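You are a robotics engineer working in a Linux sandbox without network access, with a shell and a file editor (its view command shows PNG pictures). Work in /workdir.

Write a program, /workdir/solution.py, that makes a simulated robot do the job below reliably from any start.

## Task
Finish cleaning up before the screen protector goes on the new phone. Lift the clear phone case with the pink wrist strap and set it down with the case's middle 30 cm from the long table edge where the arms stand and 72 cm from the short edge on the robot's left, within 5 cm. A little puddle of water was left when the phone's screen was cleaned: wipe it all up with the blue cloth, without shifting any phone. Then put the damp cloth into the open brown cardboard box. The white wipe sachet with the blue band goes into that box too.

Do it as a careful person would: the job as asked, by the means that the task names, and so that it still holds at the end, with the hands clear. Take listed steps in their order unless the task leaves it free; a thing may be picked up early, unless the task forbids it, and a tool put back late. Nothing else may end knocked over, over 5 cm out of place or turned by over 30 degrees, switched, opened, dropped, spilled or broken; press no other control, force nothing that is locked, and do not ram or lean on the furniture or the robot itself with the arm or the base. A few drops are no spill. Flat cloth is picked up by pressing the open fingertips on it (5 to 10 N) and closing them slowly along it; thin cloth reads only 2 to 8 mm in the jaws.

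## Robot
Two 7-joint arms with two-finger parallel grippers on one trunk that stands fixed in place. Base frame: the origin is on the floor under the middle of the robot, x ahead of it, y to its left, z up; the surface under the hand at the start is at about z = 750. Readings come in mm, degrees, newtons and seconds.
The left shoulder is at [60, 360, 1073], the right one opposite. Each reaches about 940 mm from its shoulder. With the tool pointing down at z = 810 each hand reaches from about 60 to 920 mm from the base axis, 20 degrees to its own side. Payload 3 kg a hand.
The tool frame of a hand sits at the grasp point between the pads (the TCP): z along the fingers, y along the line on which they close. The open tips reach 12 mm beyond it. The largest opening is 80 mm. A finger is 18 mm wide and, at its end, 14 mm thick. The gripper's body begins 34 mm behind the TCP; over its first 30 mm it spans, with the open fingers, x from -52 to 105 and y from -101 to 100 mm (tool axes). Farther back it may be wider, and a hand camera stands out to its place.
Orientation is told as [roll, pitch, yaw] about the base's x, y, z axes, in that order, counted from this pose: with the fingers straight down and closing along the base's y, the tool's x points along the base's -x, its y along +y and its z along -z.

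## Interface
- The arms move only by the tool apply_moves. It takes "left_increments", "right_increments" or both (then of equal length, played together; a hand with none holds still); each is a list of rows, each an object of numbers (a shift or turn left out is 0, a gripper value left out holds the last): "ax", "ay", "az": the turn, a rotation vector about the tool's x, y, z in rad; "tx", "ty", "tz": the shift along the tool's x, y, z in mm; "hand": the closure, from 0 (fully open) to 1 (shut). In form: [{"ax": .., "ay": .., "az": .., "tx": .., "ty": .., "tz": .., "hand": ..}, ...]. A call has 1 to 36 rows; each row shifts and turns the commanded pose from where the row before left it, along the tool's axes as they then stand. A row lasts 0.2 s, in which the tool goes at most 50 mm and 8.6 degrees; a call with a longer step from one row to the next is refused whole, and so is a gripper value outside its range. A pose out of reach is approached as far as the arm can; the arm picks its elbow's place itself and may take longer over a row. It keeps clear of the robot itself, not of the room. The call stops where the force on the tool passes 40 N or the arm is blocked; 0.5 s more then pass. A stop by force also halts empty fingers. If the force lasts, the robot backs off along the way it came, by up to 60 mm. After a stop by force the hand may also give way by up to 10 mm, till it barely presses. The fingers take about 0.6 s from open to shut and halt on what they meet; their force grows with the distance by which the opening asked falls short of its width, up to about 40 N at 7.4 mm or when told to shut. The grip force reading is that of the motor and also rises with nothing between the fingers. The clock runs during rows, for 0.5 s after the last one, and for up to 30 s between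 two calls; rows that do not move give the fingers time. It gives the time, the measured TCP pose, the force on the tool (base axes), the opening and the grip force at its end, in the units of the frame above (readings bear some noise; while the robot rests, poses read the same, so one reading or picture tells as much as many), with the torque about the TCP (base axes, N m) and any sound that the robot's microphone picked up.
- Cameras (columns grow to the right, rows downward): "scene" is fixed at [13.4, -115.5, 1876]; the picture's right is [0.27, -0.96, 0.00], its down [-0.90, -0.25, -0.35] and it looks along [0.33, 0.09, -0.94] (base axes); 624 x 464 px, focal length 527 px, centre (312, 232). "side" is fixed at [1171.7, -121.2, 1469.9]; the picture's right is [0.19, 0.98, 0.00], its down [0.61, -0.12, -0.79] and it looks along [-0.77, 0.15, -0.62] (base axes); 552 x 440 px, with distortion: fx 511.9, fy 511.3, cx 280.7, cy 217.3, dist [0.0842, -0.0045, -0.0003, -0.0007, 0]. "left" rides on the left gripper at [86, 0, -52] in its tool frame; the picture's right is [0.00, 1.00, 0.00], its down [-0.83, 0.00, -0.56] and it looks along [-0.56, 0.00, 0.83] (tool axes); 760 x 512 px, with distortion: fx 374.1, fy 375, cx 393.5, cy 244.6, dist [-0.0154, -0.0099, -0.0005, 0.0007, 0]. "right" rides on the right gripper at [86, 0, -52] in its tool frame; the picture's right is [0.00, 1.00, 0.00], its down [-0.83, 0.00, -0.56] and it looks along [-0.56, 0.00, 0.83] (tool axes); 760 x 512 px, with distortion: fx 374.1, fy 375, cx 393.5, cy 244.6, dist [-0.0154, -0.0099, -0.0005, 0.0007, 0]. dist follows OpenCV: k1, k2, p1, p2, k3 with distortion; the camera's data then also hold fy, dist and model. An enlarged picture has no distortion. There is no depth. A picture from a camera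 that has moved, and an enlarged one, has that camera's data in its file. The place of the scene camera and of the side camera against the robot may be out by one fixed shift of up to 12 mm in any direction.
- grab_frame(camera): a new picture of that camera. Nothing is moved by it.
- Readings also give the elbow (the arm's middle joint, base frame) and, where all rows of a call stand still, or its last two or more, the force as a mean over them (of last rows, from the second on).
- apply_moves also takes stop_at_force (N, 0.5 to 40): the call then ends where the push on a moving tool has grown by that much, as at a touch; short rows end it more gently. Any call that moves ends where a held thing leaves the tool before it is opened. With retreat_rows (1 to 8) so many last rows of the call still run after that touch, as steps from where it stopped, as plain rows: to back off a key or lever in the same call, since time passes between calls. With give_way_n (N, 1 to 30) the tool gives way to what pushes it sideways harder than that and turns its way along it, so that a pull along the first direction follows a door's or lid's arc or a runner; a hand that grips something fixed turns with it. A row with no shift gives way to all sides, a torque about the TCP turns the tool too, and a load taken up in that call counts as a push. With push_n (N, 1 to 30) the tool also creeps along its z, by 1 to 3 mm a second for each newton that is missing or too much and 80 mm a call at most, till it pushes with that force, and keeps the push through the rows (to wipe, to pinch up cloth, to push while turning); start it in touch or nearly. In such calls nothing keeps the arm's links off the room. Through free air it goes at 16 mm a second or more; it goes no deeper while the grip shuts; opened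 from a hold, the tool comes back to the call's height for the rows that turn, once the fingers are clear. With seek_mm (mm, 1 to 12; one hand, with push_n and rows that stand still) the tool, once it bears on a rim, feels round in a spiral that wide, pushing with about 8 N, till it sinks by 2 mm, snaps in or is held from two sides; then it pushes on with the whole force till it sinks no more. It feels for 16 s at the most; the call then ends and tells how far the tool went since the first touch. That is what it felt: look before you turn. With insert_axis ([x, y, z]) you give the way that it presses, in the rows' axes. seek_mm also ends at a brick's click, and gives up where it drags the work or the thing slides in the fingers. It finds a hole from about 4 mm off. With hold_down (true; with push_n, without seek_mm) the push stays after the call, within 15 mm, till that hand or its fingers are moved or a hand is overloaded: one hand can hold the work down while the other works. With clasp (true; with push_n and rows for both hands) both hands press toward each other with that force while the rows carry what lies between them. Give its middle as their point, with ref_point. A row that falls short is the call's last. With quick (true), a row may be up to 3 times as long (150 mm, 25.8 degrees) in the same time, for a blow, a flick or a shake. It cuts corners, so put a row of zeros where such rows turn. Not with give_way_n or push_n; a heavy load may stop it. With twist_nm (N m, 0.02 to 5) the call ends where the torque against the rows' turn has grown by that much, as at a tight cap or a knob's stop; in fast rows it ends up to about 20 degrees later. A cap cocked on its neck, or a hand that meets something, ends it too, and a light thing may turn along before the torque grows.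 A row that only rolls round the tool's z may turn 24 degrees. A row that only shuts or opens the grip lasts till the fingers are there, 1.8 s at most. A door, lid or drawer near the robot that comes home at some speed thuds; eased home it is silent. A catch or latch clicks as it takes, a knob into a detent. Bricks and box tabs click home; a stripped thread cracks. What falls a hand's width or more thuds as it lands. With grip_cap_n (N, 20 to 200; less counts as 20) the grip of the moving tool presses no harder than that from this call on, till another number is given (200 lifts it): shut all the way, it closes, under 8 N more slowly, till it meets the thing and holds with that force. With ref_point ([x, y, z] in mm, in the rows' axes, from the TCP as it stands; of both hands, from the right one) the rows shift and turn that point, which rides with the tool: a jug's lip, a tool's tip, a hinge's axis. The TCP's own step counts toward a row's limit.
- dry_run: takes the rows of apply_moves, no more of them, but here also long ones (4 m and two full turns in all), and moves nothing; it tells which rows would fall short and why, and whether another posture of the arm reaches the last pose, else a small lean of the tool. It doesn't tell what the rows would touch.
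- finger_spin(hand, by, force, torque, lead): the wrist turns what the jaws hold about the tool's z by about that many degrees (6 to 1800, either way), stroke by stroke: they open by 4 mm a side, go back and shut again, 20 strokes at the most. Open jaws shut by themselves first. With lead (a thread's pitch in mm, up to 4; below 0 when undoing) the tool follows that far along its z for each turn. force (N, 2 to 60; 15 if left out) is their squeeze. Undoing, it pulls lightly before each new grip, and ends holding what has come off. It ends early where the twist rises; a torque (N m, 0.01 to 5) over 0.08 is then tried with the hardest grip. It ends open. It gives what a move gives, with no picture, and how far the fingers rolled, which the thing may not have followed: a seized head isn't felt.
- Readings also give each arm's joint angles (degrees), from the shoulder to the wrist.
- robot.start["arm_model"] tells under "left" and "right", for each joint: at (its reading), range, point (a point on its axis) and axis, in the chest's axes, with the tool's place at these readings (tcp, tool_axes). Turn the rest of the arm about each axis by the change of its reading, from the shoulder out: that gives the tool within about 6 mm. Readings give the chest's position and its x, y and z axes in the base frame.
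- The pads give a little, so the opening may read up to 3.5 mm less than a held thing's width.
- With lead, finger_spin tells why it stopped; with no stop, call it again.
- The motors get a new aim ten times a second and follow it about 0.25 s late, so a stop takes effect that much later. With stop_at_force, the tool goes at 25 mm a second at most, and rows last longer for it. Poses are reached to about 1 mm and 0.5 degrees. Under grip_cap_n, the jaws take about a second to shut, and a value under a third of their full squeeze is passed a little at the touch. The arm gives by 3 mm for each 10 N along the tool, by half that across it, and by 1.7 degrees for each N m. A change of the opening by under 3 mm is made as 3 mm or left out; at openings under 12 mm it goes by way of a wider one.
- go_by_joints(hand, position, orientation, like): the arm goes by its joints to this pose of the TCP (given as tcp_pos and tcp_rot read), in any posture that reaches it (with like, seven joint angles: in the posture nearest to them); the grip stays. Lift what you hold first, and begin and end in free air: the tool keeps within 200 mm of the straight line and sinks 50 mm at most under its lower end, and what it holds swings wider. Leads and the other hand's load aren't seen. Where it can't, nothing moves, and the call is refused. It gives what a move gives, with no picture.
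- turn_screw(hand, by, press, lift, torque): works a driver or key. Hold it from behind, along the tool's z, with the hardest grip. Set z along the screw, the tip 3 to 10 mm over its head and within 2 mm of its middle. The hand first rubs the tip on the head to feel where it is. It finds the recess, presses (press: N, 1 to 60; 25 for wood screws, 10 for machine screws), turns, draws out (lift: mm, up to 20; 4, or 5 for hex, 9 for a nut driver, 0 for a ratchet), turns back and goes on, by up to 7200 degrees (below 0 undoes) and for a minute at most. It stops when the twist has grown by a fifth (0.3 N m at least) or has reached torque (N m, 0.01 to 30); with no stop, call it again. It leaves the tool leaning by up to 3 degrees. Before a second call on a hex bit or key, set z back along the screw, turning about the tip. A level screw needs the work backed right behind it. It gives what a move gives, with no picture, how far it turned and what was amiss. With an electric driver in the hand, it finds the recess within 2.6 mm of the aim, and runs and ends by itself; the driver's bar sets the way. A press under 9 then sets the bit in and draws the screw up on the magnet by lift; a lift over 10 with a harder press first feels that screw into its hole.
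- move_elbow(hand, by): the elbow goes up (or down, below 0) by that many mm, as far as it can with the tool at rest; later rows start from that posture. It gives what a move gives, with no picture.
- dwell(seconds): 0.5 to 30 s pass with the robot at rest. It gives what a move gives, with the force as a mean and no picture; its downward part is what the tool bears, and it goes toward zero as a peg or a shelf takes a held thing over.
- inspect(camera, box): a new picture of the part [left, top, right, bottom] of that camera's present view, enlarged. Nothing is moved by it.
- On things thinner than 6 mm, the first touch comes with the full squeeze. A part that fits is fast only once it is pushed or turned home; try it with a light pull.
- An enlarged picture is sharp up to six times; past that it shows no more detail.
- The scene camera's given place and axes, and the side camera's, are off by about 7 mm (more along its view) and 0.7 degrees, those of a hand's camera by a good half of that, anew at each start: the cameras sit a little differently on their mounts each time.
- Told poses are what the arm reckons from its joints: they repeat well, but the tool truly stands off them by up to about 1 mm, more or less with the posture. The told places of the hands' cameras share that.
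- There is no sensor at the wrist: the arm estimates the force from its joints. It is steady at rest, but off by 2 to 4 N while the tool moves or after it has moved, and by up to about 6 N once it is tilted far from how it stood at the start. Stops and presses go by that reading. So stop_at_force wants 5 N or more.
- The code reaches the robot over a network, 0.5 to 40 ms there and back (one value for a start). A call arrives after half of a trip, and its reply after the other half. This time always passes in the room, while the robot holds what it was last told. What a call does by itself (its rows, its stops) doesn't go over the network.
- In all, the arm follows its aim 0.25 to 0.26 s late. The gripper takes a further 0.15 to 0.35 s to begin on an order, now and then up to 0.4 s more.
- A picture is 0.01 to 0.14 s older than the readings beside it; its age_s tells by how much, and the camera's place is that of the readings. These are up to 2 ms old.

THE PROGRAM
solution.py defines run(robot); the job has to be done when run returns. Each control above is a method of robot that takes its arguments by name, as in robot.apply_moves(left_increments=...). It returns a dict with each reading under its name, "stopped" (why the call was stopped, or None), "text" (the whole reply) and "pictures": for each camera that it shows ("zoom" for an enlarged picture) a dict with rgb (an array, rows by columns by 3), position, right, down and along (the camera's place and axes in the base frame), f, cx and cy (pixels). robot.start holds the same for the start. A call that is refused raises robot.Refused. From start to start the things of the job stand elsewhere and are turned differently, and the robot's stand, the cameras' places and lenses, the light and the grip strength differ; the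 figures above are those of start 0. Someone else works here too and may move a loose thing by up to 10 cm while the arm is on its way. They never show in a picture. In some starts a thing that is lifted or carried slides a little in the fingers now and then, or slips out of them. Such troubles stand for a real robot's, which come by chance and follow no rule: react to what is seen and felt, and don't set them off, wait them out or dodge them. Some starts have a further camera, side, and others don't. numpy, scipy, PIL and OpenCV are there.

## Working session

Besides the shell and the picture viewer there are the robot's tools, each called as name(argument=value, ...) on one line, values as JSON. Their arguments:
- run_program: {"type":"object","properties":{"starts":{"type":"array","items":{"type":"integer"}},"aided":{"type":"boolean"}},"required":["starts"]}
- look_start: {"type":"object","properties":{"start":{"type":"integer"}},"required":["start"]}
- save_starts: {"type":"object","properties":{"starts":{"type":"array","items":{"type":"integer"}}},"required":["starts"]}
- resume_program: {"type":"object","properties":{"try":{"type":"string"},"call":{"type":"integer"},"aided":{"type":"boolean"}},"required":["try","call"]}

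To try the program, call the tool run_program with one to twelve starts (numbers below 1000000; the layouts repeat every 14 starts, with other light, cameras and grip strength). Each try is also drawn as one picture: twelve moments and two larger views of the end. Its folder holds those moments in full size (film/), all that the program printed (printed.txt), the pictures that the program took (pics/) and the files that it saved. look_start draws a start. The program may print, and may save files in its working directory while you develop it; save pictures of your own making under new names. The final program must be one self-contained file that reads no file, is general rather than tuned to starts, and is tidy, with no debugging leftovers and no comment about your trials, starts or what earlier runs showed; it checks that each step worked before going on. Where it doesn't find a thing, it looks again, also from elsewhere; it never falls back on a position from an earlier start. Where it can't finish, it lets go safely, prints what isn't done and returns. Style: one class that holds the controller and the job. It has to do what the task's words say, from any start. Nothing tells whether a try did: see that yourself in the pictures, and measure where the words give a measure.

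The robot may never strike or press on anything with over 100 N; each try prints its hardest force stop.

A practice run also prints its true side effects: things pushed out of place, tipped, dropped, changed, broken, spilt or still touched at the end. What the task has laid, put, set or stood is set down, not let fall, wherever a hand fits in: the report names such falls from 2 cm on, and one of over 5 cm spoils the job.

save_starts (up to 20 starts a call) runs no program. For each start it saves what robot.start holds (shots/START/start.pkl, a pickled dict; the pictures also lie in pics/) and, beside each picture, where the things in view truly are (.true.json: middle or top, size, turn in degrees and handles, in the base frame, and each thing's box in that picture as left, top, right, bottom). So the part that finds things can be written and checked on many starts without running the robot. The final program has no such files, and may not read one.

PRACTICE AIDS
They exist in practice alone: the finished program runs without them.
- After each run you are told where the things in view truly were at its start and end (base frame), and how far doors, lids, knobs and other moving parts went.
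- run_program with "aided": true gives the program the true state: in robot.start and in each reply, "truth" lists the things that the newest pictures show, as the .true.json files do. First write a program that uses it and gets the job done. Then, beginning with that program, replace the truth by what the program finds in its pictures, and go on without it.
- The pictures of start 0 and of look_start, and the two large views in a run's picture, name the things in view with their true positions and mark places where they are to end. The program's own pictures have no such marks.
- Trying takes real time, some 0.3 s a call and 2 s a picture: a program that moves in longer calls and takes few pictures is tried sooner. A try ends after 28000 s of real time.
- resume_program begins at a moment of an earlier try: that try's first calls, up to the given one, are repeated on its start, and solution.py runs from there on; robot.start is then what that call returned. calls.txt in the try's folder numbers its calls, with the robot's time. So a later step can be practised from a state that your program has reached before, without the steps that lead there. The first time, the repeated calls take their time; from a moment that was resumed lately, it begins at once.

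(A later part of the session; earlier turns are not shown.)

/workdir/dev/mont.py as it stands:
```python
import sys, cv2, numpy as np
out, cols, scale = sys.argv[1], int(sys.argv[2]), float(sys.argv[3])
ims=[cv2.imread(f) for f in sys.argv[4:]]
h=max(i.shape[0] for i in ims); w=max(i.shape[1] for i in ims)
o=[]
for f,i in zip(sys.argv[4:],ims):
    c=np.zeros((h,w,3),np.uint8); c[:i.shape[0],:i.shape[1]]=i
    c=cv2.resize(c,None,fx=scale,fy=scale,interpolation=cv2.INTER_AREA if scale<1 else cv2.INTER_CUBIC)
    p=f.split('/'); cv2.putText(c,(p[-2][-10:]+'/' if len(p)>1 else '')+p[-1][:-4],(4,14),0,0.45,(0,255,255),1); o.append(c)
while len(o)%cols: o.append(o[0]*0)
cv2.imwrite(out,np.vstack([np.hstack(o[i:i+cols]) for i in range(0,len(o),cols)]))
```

```bash
cd /workdir; cat dev/show.sh; dev/show.sh 023 2>&1 | head -300
```

```text
#!/bin/sh
# usage: show.sh RUN  -> short traces + montage of final views
cd /workdir
for d in runs/$1_start*; do echo "== $d"; grep -v -e calibrate -e 'cloth_clings -> False' -e 'hover_over' -e 'hover(' -e 'find(cloth' -e '^19 surv' -e plan_sweep $d/trace.txt | sed 's/ -> None//; s/,pic)//; s/ -> (\[/ [/; s/touch_down ->/td/; s/shows_in_box/in/; s/check_screen ->/scr/; s/\.0//g; s/, /,/g' | cut -c1-170 | tr '\n' ';'; echo; done
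python3 dev/mont.py view/m1.png 4 0.9 runs/$1_start*/final.png
== runs/023_start10
37 find(case) [621.8,283.5,-42.8];37 plan_case -> (left,[25,39.5],0,[389,-386,30]);52 td 764.2;55 take(left,case) open 1.4;77 td 771.1;90 td 771.1;98 ! play RuntimeError('the case slipped out of the fingers') {'left': ([459.3,-299.7,839.5],0),'right': ([332,-650.2,1147.8],80)};     None;119 find(case) [427.8,-365.2,24];119 plan_case -> (right,[25,39.5],0,[554,-321,-30]);136 td 764;138 take(right,case) open 1.4;154 td 765.1;162 find(case) [554,-321,-30.2];171 find(phone) [448.8,99.5,-1];186 td 763.3;196 take(left,cloth) open 2.3;204 scr 2332mm2 [452.8,106.5,0.6] ;219 td 774.1;262 scr 820mm2 [455.8,103.5,0.6] ;276 td 774;304 scr 879mm2 [455.8,103.5,0.6] ;316 td 774.3;345 scr 630mm2 [457.8,104.5,-0] ;379 td 765;397 take(left,cloth) open 6.8;404 scr 0mm2 [452.8,105.5,-0] ;412 scr 0mm2 [448.8,95.5,1.2] ;435 in(cloth) -> True;442 find(sachet) [276.8,90.5,170];452 td 762.3;454 take(left,sachet) open 54.2;459 ! play RuntimeError('the sachet slipped out of the fingers') {'left': ([283.8,89.7,781.7],0),'right': ([329.1,-649.8,1150.1],79.6)};     None;473 in(sachet) -> False;480 find(sachet) [274.8,85.7,164.5];480 plan_drag [50,0,0],[274.8,85.7,765],-100,0);494 td 764.9;504 find(sachet) [324.8,85.7,164.5];518 td 762.2;520 take(left,sachet) open 54.1;532 ! play RuntimeError('the sachet slipped out of the fingers') {'left': ([360.8,49.8,956],0),'right': ([331.2,-651,1150],79.6)};     None;541 in(sachet) -> False;549 find(sachet) [350.8,36.8,197];549 plan_drag [-50,-10,0],[350.8,36.8,765],-80,0);563 td 764.8;573 find(sachet) [299.8,23.8,197];586 td 762.3;588 take(left,sachet) open 54.1;622 in(sachet) -> True;625 find(case) [554,-321,-30.2];
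== runs/023_start11
21 survey((case,phone,cloth,sachet));40 find(case) [621.2,233.7,-42.8];40 plan_case -> (left,[45,-39.5],0,[521.7,-334.8,-180]);56 td 762.7;59 take(left,case) open 1;64 ! play RuntimeError('the case slipped out of the fingers') {'left': ([627.9,172.8,914.7],0),'right': ([328.2,-648,1150.6],79.9)};     None;70 find(case) [640.9,173.8,-40.6];70 plan_case -> (right,[45,-39.5],0,[551.6,-374.9,-50]);94 td 762.3;96 take(right,case) open 3.6;120 td 764.4;132 find(case) [541.1,-356.4,-51.4];143 find(phone) [449.7,49.2,-0.6];157 td 763.5;161 stop: stopped in row 2 (left hand): the force on the tool passed its limit at 40 N (the readings are from after the  79.7;166 stop: stopped in row 2 (left hand): the force on the tool passed its limit at 40 N (the readings are from after the  70.1;175 take(left,cloth) open 2.2;184 scr 2396mm2 [450.7,51.2,0] ;196 td 773.8;237 scr 0mm2 [449.7,50.2,-0.6] ;265 in(cloth) -> False;266 in(cloth) -> False;290 survey((cloth));306 survey((cloth));306 ! find LookupError('the cloth was not found') ;311 in(cloth) -> False;328 survey((cloth));344 survey((cloth));344 ! find LookupError('the cloth was not found') ;347 find(sachet) [464.7,-164.8,214.5];347 plan_drag [-70,10,0],[469.7,-163,767],20,-16);360 td 767.1;370 find(sachet) [395.7,-153.8,213];383 td 762.2;385 take(right,sachet) open 49.2;394 ! play RuntimeError('the sachet slipped out of the fingers') {'left': ([328.5,649,1148.8],79.9),'right': ([489.7,-138.4,968.1],0)};     None;396 in(sachet) -> False;400 find(sachet) [457.7,-144.4,203];400 plan_drag [-70,20,0],[457.7,-144.4,765],20,0);412 td 764.9;422 find(sachet) [385.7,-122.4,201.5];433 td 762.3;435 take(right,sachet) open 49.2;448 ! play RuntimeError('the sachet slipped out of the fingers') {'left': ([328.5,649,1148.8],79.9),'right':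 ([622.9,-141.1,1083.6],0)};     None;450 in(sachet) -> True;453 find(case) [541.1,-356.4,-52];
== runs/023_start12
36 find(case) [622.2,233.5,-42.8];36 plan_case -> (left,[0,39.5],0,[372.9,-304.1,-10]);53 td 764.7;55 take(left,case) open 1.3;76 td 767.9;96 find(case) [373.9,-303.1,-10.2];96 plan_case -> (right,[25,39.5],180,[552.6,-374.9,-150]);113 td 764.1;116 take(right,case) open 1.3;120 ! play RuntimeError('the case slipped out of the fingers') {'left': ([330.4,650.1,1150.8],80),'right': ([404.1,-269.1,903.6],0)};     None;129 find(case) [360.1,-275.1,-15.4];129 plan_case -> (right,[45,-39.5],180,[552.6,-374.9,-20]);150 stop: stopped in row 30 (right hand): the force on the tool passed its limit at 40 N (the readings are from after th 32.1;151 td 762.5;154 take(right,case) open 1.1;170 td 764.6;181 find(case) [551.6,-373.9,-20];190 find(phone) [452.7,49,-0.6];203 td 764;225 take(left,cloth) open 2.5;233 scr 2146mm2 [451.7,56,-0] ;245 td 773.2;284 scr 0mm2 [452.7,53,-0] ;310 in(cloth) -> False;311 in(cloth) -> False;332 survey((cloth));348 survey((cloth));348 ! find LookupError('the cloth was not found') ;351 in(cloth) -> False;367 survey((cloth));382 survey((cloth));382 ! find LookupError('the cloth was not found') ;386 find(sachet) [376.7,-163,293];400 td 762.7;402 take(right,sachet) open 49.1;431 in(sachet) -> True;434 find(case) [551.6,-374.9,-20];
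== runs/023_start2
17 survey((case,phone,cloth,sachet));36 find(case) [571.4,235,-42.8];36 plan_case -> (right,[45,-39.5],0,[497.1,-371.4,-20]);61 td 763.3;64 take(right,case) open 0.9;89 td 764;102 find(case) [498.1,-372.4,-20];112 find(phone) [399.9,50.5,-0.6];126 td 763.5;129 stop: stopped in row 2 (left hand): the force on the tool passed its limit at 40 N (the readings are from after the  69.9;138 take(left,cloth) open 2;146 scr 2262mm2 [400.9,57.5,-0] ;159 td 774.2;191 scr 0mm2 [402.9,57.5,-0] ;222 in(cloth) -> True;224 find(sachet) [336.5,-318.6,3];231 ! hover RuntimeError('the right hand does not reach its aim') ;243 find(sachet) [335.5,-318.6,3];249 ! hover RuntimeError('the sachet has been moved') ;258 find(sachet) [257.5,-298.6,5.5];276 td 762.3;278 take(left,sachet) open 54.2;305 in(sachet) -> False;307 find(sachet) [258.1,-299.8,5.5];326 td 762.4;328 take(left,sachet) open 54.2;356 in(sachet) -> False;358 find(sachet) [258.1,-300.1,5.5];378 td 762.6;380 take(left,sachet) open 54.2;408 in(sachet) -> False;411 find(sachet) [258.5,-301.2,5.5];428 td 762.7;431 take(left,sachet) open 54.2;459 in(sachet) -> False;462 find(sachet) [258.9,-301,5.5];480 td 762.3;482 take(left,sachet) open 54.2;494 stop: stopped in row 1 (left hand): the force on the tool passed its limit at 40 N (the readings are from after the  63.8;510 in(sachet) -> False;513 find(sachet) [259,-301.7,5.5];531 td 762.5;533 take(left,sachet) open 54.2;559 find(case) [498.1,-372.4,-20];
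== runs/023_start5
25 survey((case,phone,cloth,sachet));40 find(case) [622.4,334.6,-42.8];40 plan_case -> (left,[45,-39.5],0,[550,-274,-150]);56 td 762.4;58 take(left,case) open 1;79 td 763;80 stop: stopped in row 1 (left hand): the force on the tool passed its limit at 40 N (the readings are from after the  26.9;100 find(case) [549,-274,-150.2];109 find(phone) [450.4,150.6,0];123 td 763.4;128 stop: stopped in row 1 (left hand): the force on the tool passed its limit at 40 N (the readings are from after the  76.8;135 take(left,cloth) open 2;143 scr 2497mm2 [450.4,147.6,0] ;156 td 773.6;197 scr 738mm2 [448.4,150.6,0] ;209 td 774.1;237 scr 138mm2 [448.4,150.6,0] ;248 td 773.5;273 scr 95mm2 [448.4,150.6,0] ;327 td 764.3;338 stop: stopped in row 3 (left hand): the force on the tool passed its limit at 40 N (the readings are from after the  67;348 take(left,cloth) open 7.1;354 scr 0mm2 [450.4,147.6,-0.6] ;366 scr 514mm2 [449.4,148.6,-0.6] ;377 td 773.8;399 scr 458mm2 [450.4,148.6,0] ;411 td 773.8;432 scr 412mm2 [450.4,150.6,0] ;453 in(cloth) -> False;467 td 764.7;478 take(left,cloth) open 2.7;498 in(cloth) -> True;507 find(sachet) [360.4,-217.4,178.5];513 ! hover RuntimeError('the sachet has been moved') ;521 find(sachet) [424.4,-196.4,163];532 td 762.4;535 take(right,sachet) open 49;568 in(sachet) -> True;577 find(case) [549,-274,-150.2];
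== runs/023_start9
18 survey((case,phone,cloth,sachet));36 find(case) [571.3,234,-44];36 plan_case -> (right,[45,-39.5],0,[499.1,-374.4,-50]);58 td 762.8;61 take(right,case) open 1;64 ! play RuntimeError('the case slipped out of the fingers') {'left': ([327.7,649.1,1150],80),'right': ([576.9,174.2,794.9],0)};     None;79 find(case) [568.9,230.2,-44];79 plan_case -> (right,[45,-39.5],180,[499.1,-374.4,-50]);103 td 762.6;105 take(right,case) open 1;130 td 764.6;145 find(case) [500.1,-375.4,-50.2];154 find(phone) [401.3,48,-0];168 td 763.7;183 ! take RuntimeError('the jaws missed the cloth') {'left': ([343.5,217.2,763.8],0),'right': ([331.4,-651.4,1149.1],80)};185 stop: stopped in row 2 (left hand): the force on the tool passed its limit at 40 N (the readings are from after the  80;206 td 763.5;214 stop: stopped in row 8 (left hand): the force on the tool passed its limit at 40 N (the readings are from after the  39.8;218 take(left,cloth) open 1.6;226 scr 2447mm2 [399.3,49,-0] ;239 td 774.1;274 scr 0mm2 [399.3,48,-0] ;299 in(cloth) -> True;302 find(sachet) [429.3,-65,81.5];302 plan_drag [-90,0,0],[433.1,-65,767.5],0,-22);313 td 767.5;325 find(sachet) [339.3,-63,83];336 td 762.7;338 take(right,sachet) open 54.1;345 ! play RuntimeError('the sachet slipped out of the fingers') {'left': ([329.7,649.3,1149.8],79.8),'right': ([340,-63.2,860.9],10.4)};     None;353 in(sachet) -> False;355 find(sachet) [339,-60.2,83];361 ! hover RuntimeError('the sachet has been moved') ;370 in(sachet) -> False;372 find(sachet) [297,-96.2,81.5];383 td 762.3;385 take(right,sachet) open 54.1;396 ! play RuntimeError('the sachet slipped out of the fingers') {'left': ([329.5,649.4,1149.8],79.8),'right': ([528.7,-117.5,993.7],0)};     None;399 in(sachet) -> False;400 find(sachet) [431.7,-91.5,78.5];400 plan_drag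 [-100,0,0],[426.5,-90.8,767.5],10,-22);414 td 767.3;426 find(sachet) [324.7,-88.5,78.5];438 td 762.2;440 take(right,sachet) open 54.1;466 in(sachet) -> True;468 find(case) [499.1,-375.4,-50.2];
```

```bash
cd /workdir; cat src/a_head.py src/b_motion.py
```

```text
"""Clear the desk before a screen protector goes on.

The case is moved to its place, the puddle is wiped off the phone, and the cloth and the wet-wipe
sachet go into the box. Everything is found with the two hand cameras. Lengths are in mm and angles
in degrees; a "pose" on the table is (x, y, heading) in the base frame.
"""
import itertools

import cv2
import numpy as np
from scipy import ndimage
from scipy.spatial.transform import Rotation


class DeskCleanup:
    """Controller, vision and job.

    A mishap raises RuntimeError, and the step is begun afresh. Where a thing, or a way to handle it,
    is not found, LookupError is raised, and the step is given up sooner.
    """

    # Heights.
    TABLE = 750.0
    TIP = 12.0
    ON_TABLE = TABLE + TIP
    RIM = TABLE + 130.0
    OVER_BOX = RIM + 45.0
    SCREEN = TABLE + 10.0

    # The robot.
    SHOULDER = {"left": np.array([60.0, 360.0]), "right": np.array([60.0, -360.0])}
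    PARK = {"left": ((330.0, 650.0, 1150.0), 30.0), "right": ((330.0, -650.0, 1150.0), -30.0)}
    WRIST_MIDDLE = {"left": -45.0, "right": 45.0}
    WRIST_SWING = 145.0
    WRIST_HEIGHT = 207.0
    WRIST_OFFSET = 88.0
    SHOULDER_HEIGHT = 1073.0
    REACH = (250.0, 698.0)
    CAMERA_PLACE = np.array([86.0, 0.0, -52.0])
    CAMERA_AXIS = np.array([-0.56, 0.0, 0.83])
    CAMERA_DOWN_PITCH = 34.0
    HAND_BLOCKS = (
        ((-10, 10), (-56, 56), (-32, 12)),
        ((-20, 20), (-102, 102), (-108, -32)),
        ((-53, -28), (-16, 16), (-80, -37)),
        ((74, 108), (-14, 14), (-80, -41)),
        ((-45, 45), (-45, 45), (-230, -105)),
        ((-25, 25), (-90, 90), (-155, -112)),
    )

    # The things, as half sizes along and across their heading.
    CASE = (83.5, 40.3)
    CASE_HOLDS = ((25.0, 39.5), (45.0, 39.5), (0.0, 39.5), (45.0, -39.5))
    STRAP_LENGTH = 130.0
    PHONE = (81.0, 37.2)
    SACHET = (25.0, 27.5)
    SACHET_BAND = 16.0
    BOX_RIM = np.array([105.0, 77.5])
    BOX_FLAPS = np.array([122.5, 94.0])
    FLAP_DROP = 73.0
    CLOTH = (76.0, 76.0)

    # The job.
    GOAL_FROM_EDGES = (300.0, -720.0)
    GOAL_TOLERANCE = 32.0
    BOX_MARGIN = 14.0
    SEAT_ANGLE = 32.0
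    CASE_CARRY = TABLE + 165.0
    CASE_GLIDE = ((120.0, CASE_CARRY), (60.0, ON_TABLE + 45.0), (0.0, ON_TABLE + 11.0))
    RELEASE = RIM - 24.0
    PATIENCE = 8
    SURE = {"case": 0.65, "phone": 1.4, "sachet": 0.85, "cloth": 4000}
    SURVEY = (("left", (380.0, 250.0), 520.0, 0.0), ("left", (620.0, 200.0), 560.0, 12.0),
              ("right", (380.0, -250.0), 520.0, 0.0), ("right", (620.0, -250.0), 560.0, 12.0))

    def __init__(self, robot):
        self.robot = robot
        self.state = robot.start
        self.hand_points = np.array([
            point for block in self.HAND_BLOCKS for point in itertools.product(
                *(np.linspace(low, high, int(np.ceil((high - low) / 25)) + 1) for low, high in block))])
        self.postures = {hand: list(self.state[hand + "_joint angles"]) for hand in self.SHOULDER}
        self.stuck = set()
        self.camera_errors = {}
        self.surveys = 0
        self.table = None
        self.box = None
        self.box_without_sachet = None
        self.clutter = None
        self.water = None
        self.places = {}
        self.grips = {}
        self.approach = 80.0
        self.taken = set()
        self.case_laid = False
        self.mishaps = 0

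    # ------------------------------------------------------------------ geometry

    @staticmethod
    def axes(yaw, pitch=0.0, roll=0.0):
        """The tool's axes as columns; a positive pitch raises the camera's side."""
        turn = Rotation.from_euler("xyz", [roll, pitch, yaw], degrees=True)
        return turn.as_matrix() @ np.diag([-1.0, 1.0, -1.0])

    @staticmethod
    def spin(angle):
        cos, sin = np.cos(np.radians(angle)), np.sin(np.radians(angle))
        return np.array([[cos, -sin], [sin, cos]])

    @staticmethod
    def wrap(angle, period=360.0):
        return (angle + period / 2) % period - period / 2

    @staticmethod
    def at_height(points, z):
        points = np.asarray(points, float)
        return np.concatenate([points, np.full(points.shape[:-1] + (1,), float(z))], axis=-1)

    @staticmethod
    def corners(half):
        return np.array([[1, 1], [1, -1], [-1, -1], [-1, 1]]) * np.asarray(half)

    @staticmethod
    def lattice(along, across):
        return np.stack(np.meshgrid(along, across, indexing="ij"), axis=-1)

    @staticmethod
    def gap(first, second):
        return float(np.hypot(first[0] - second[0], first[1] - second[1]))

    @staticmethod
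    def bearing(vectors):
        return np.degrees(np.arctan2(vectors[..., 1], vectors[..., 0]))

    def to_base(self, pose, points):
        return np.asarray(points, float) @ self.spin(pose[2]).T + np.asarray(pose[:2])

    def to_local(self, pose, points):
        return (np.asarray(points, float) - np.asarray(pose[:2])) @ self.spin(pose[2])

    def outside(self, pose, half, points, radius=0.0):
        """Signed distance of points from a rounded rectangle, below zero inside it."""
        excess = np.abs(self.to_local(pose, points)) - np.asarray(half) + radius
        return np.linalg.norm(np.maximum(excess, 0), axis=-1) + np.minimum(excess.max(-1), 0) - radius

    def on_table(self, points):
        """How far points lie inside the table's near and left edges."""
        local = self.to_local(self.table, points)
        return np.minimum(local[..., 0], -local[..., 1])

    def from_box(self, points):
        """Distance of points in space from the box, whose flaps hang outward from its rim."""
        above = points[..., 2] - self.RIM
        flare = np.clip(-above / self.FLAP_DROP, 0, 1)[..., None] * (self.BOX_FLAPS - self.BOX_RIM)
        aside = np.minimum(*(self.outside(self.box, self.BOX_RIM + flare * side, points[..., :2])
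                             for side in np.eye(2)))
        return np.where(above > 0, np.hypot(np.maximum(aside, 0), above), aside)

    def from_things(self, points, but=()):
        """Distance of points on the table from the known flat things."""
        nearest = np.full(np.shape(points)[:-1], np.inf)
        for name, half in (("phone", self.PHONE), ("sachet", self.SACHET), ("cloth", self.CLOTH),
                           ("case", self.CASE)):
            if name in self.places and name not in but:
                distance = self.outside(self.places[name], half, points)
                nearest = np.minimum(nearest, np.abs(distance) if name == "case" else distance)
        return nearest

    def hand_clearance(self, position, yaw, pitch=0.0):
        """Distance between the box and the hand, for one TCP position or an array of them."""
        body = self.hand_points @ self.axes(yaw, pitch).T
        return self.from_box(np.asarray(position, float)[..., None, :] + body).min(-1)

    def wrist_turn(self, hand, position, yaw):
        """How far a yaw lies from the middle of the wrist's range at that position, and that middle."""
        middle = self.bearing(np.asarray(position, float)[..., :2] - self.SHOULDER[hand]) + self.WRIST_MIDDLE[hand]
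        return self.wrap(yaw - middle), middle

    def reaches(self, hand, position, yaw, pitch=0.0):
        """Whether the arm takes this pose without folding up, stretching out or overturning its wrist."""
        fingers = self.axes(yaw, pitch)[:, 2]
        arm = np.asarray(position, float) - self.WRIST_HEIGHT * fingers - (*self.SHOULDER[hand], self.SHOULDER_HEIGHT)
        along = arm @ fingers
        aside = np.linalg.norm(arm - along[..., None] * fingers, axis=-1)
        return ((np.linalg.norm(arm[..., :2], axis=-1) >= self.REACH[0])
                & (np.hypot(along, aside - self.WRIST_OFFSET) <= self.REACH[1])
                & (np.abs(self.wrist_turn(hand, position, yaw)[0]) <= self.WRIST_SWING))

    def fits(self, hand, position, yaw, pitch=0.0, margin=BOX_MARGIN):
        return self.reaches(hand, position, yaw, pitch) & (self.hand_clearance(position, yaw, pitch) > margin)

    def easiest_yaw(self, hand, positions, yaws, margin=BOX_MARGIN):
        """Of the yaws that fit at all these positions, the one that turns the wrist least."""
        yaws = [yaw for yaw in yaws if np.all(self.fits(hand, positions, yaw, margin=margin))]
        return min(yaws, key=lambda yaw: np.abs(self.wrist_turn(hand, positions, yaw)[0]).max(), default=None)

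    def round_box(self, start, end, margin):
        """Points that lead from start to end past the box on the robot's side."""
        line = np.linspace(start, end, 40)
        if self.outside(self.box, self.BOX_RIM, line[4:-4]).min() > margin:
            return []
        rays = np.array([self.spin(angle)[:, 0] for angle in np.arange(22.5, 360, 45)])
        ring = self.to_base(self.box, np.sign(rays) * self.BOX_RIM + 1.1 * margin * rays)
        course = (*(start + end) / 2, self.bearing(end - start))
        side = np.sign(self.to_local(course, (0.0, self.box[1]))[1])
        points = np.vstack([start, end, ring[side * self.to_local(course, ring)[:, 1] > 5]])
        hull = [points[index] for index in cv2.convexHull(points.astype(np.float32), returnPoints=False).ravel()
                if index > 1]
        return sorted(hull, key=lambda point: -abs(self.bearing(self.to_local(course, point))))

    @staticmethod
    def nearest_hand(place):
        return "left" if place[1] > 0 else "right"

    @staticmethod
    def other_hand(hand):
        return "right" if hand == "left" else "left"

    # ------------------------------------------------------------------ motion

    def position(self, hand):
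        return np.array(self.state[hand + "_tcp_pos"], float)

    def yaw(self, hand):
        return self.state[hand + "_tcp_rot"][2]

    def pitch(self, hand):
        return self.state[hand + "_tcp_rot"][1]

    def opening(self, hand):
        return self.state[hand + "_opening"]

    def holds(self, hand):
        """Whether the jaws still read the width of the thing that they took."""
        return hand in self.grips and self.opening(hand) > self.grips[hand]["least"]

    def play(self, hand, rows, **options):
        """Run rows on one arm and return why they stopped early, if they did."""
        for first in range(0, len(rows), 36):
            self.state = self.robot.apply_moves(**{hand + "_increments": rows[first:first + 36]}, **options)
            if self.state["stopped"]:
                break
        stopped = self.state["stopped"]
        if hand in self.grips:
            if stopped and "left the tool" in stopped:
                self.state = self.robot.dwell(seconds=1.0)
            if not self.holds(hand):
                name = self.grips.pop(hand)["name"]
                self.places[name] = np.array([*self.position(hand)[:2], 0.0])
                raise RuntimeError("the %s slipped out of the fingers" % name)
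        return stopped

    def path_rows(self, hand, start, angles, target, yaw, pitch, step):
        """Rows for a straight move that starts and ends gently and keeps the wrist in its range."""
        roll0, pitch0, yaw0 = angles
        first = np.array([sum(self.wrist_turn(hand, start, yaw0)), pitch0, roll0])
        last = np.array([sum(self.wrist_turn(hand, target, yaw)), pitch, 0.0])
        count = int(np.ceil(max(np.linalg.norm(target - start) / step, np.linalg.norm(last - first) / 8, 1)))
        shares = np.array([0.5] + [1.0] * (count - 1) + [0.5] if count > 1 else [1.0])
        rows, frame, done = [], self.axes(*first), 0.0
        for share in shares / shares.sum():
            done += share
            following = self.axes(*(first + (last - first) * done))
            shift = frame.T @ (target - start) * share
            turn = Rotation.from_matrix(frame.T @ following).as_rotvec()
            rows.append(dict(zip(("tx", "ty", "tz", "ax", "ay", "az"), map(float, (*shift, *turn)))))
            frame = following
        return rows

    def move(self, hand, target, yaw=None, pitch=0.0, step=45.0, opening=None):
        """Move in a straight line through free air and check the arrival."""
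        target = np.array(target, float)
        yaw = self.yaw(hand) if yaw is None else yaw
        for _ in range(3):
            rows = self.path_rows(hand, self.position(hand), self.state[hand + "_tcp_rot"], target, yaw, pitch, step)
            if opening is not None and hand not in self.grips:
                rows[0]["hand"] = 1 - opening / 80
            stopped = self.play(hand, rows)
            if stopped and "left the tool" not in stopped:
                raise RuntimeError("the %s arm was stopped: %s" % (hand, stopped))
            if np.linalg.norm(self.position(hand) - target) < 6 and abs(self.wrap(self.yaw(hand) - yaw)) < 4:
                return
        self.stuck.add(hand)
        raise RuntimeError("the %s hand does not reach its aim" % hand)

    def follow(self, hand, way, step):
        """Pass through way points (position, yaw) without a halt."""
        rows, start, angles = [], self.position(hand), self.state[hand + "_tcp_rot"]
        for position, yaw in way:
            rows += self.path_rows(hand, start, angles, position, yaw, 0.0, step)
            start, angles = position, (0.0, 0.0, yaw)
        if self.play(hand, rows) or np.linalg.norm(self.position(hand) - start) > 30:
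            raise RuntimeError("the %s hand was held up on its way" % hand)

    def rise(self, hand, z, step=35.0):
        here = self.position(hand)
        if here[2] < z - 3:
            self.move(hand, (here[0], here[1], z), pitch=self.pitch(hand), step=step)

    def park(self, hand):
        place, yaw = self.PARK[hand]
        if np.linalg.norm(self.position(hand) - place) > 20:
            self.rise(hand, self.OVER_BOX + 40)
            self.move(hand, place, yaw, opening=80.0)

    def travel(self, hand, target, yaw, pitch=0.0, opening=None):
        """Go up, across and down, so that the hand and what hangs from it pass over the box."""
        self.park(self.other_hand(hand))
        clear = self.OVER_BOX + (self.grips[hand]["hang"] if hand in self.grips else 0)
        step = 30.0 if hand in self.grips else 45.0
        self.rise(hand, clear, step)
        self.move(hand, (target[0], target[1], max(target[2], clear)), yaw, pitch, step, opening)
        if target[2] < clear:
            self.move(hand, target, yaw, pitch, step=30.0)

    def shift_rows(self, hand, shift, step):
        """Rows for a shift in base axes from the commanded pose, which keeps a push as it is."""
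        count = max(1, int(np.ceil(np.linalg.norm(shift) / step)))
        local = self.axes(*self.state[hand + "_tcp_rot"][::-1]).T @ np.array(shift, float) / count
        return [dict(zip(("tx", "ty", "tz"), map(float, local))) for _ in range(count)]

    def sink(self, hand, lowest, step, force):
        """Go down slowly, at most to that height; tell whether the hand came to bear on something."""
        for _ in range(3):
            depth = self.position(hand)[2] - lowest
            stopped = self.play(hand, self.shift_rows(hand, (0, 0, -depth), step), stop_at_force=force)
            if not stopped or "as much as was asked" in stopped:
                return bool(stopped)
        raise RuntimeError("the %s hand could not go down gently" % hand)

    def touch_down(self, hand, lowest, step=1.0, force=5):
        """The height at which the hand bears on something."""
        if not self.sink(hand, lowest, step, force):
            raise RuntimeError("the %s hand met nothing on its way down" % hand)
        return self.position(hand)[2]

    def press(self, hand, force):
        """Deepen a touch in tiny steps until the hand bears on it with about that force."""
        resting = min(self.state[hand + "_contact_force"][2], 2.0)
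        for _ in range(12):
            if self.state[hand + "_contact_force"][2] > resting + force:
                break
            self.play(hand, self.shift_rows(hand, (0, 0, -0.3), 1) + [{}])

    def set_jaws(self, hand, opening):
        self.grips.pop(hand, None)
        self.play(hand, [{"hand": 1 - opening / 80}, {}])

    def take(self, hand, name, least, most, hang):
        """Note a thing as held if the jaws read a fitting width."""
        if not least < self.opening(hand) < most:
            raise RuntimeError("the jaws missed the %s" % name)
        self.grips[hand] = {"name": name, "least": least, "hang": hang,
                            "from": self.position(hand), "yaw": self.yaw(hand)}
        self.taken.add(name)

    def let_go(self, hand, opening):
        """Open the jaws and rise; where the cloth clings to the fingers, go back and shake it off."""
        is_cloth = hand in self.grips and self.grips[hand]["name"] == "cloth"
        low = self.position(hand)
        for _ in range(3):
            self.set_jaws(hand, opening)
            self.state = self.robot.dwell(seconds=0.7)
            self.rise(hand, low[2] + 30, 10.0)
            self.rise(hand, self.OVER_BOX, 25.0)
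            if not (is_cloth and self.cloth_clings(hand)):
                return
            opening = 80.0
            self.move(hand, low + (0, 0, 20), step=15.0, opening=opening)
            self.play(hand, [{"tz": -70.0}, {}, {"tz": 70.0}, {}] * 3, quick=True)

    def put_back(self, hand):
        """Return a held thing to where it was taken."""
        if self.holds(hand):
            grip = self.grips[hand]
            if self.gap(self.position(hand), grip["from"]) > 30:
                self.rise(hand, self.RIM + 160)
                self.move(hand, (*grip["from"][:2], self.RIM + 160), grip["yaw"])
            self.move(hand, grip["from"] + (0, 0, 25), grip["yaw"], step=20.0)
            self.sink(hand, grip["from"][2], 1.0, 7)
            self.places[grip["name"]] = np.array([*grip["from"][:2], 0.0])

    def back_off(self, hand):
        if self.position(hand)[2] < self.OVER_BOX - 3 or hand in self.grips:
            self.let_go(hand, self.approach)

    def unwind(self, hand):
        """Bring an arm that has run into a joint's limit back to an easy posture."""
        if hand in self.stuck:
            self.play(hand, self.shift_rows(hand, (0, 0, max(self.RIM + 130 - self.position(hand)[2], 0)), 25.0))
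            self.state = self.robot.go_by_joints(hand=hand, position=[450.0, self.SHOULDER[hand][1], 1150.0],
                                                 orientation=[0.0, 0.0, 0.0], like=self.postures[hand])
            self.stuck.remove(hand)

    def recover(self):
        """Put back what is still held, then free the fingers and raise both hands."""
        for hand, action in itertools.product(self.SHOULDER, (self.put_back, self.back_off, self.unwind)):
            try:
                action(hand)
            except (RuntimeError, self.robot.Refused) as trouble:
                print("While recovering:", trouble)
```

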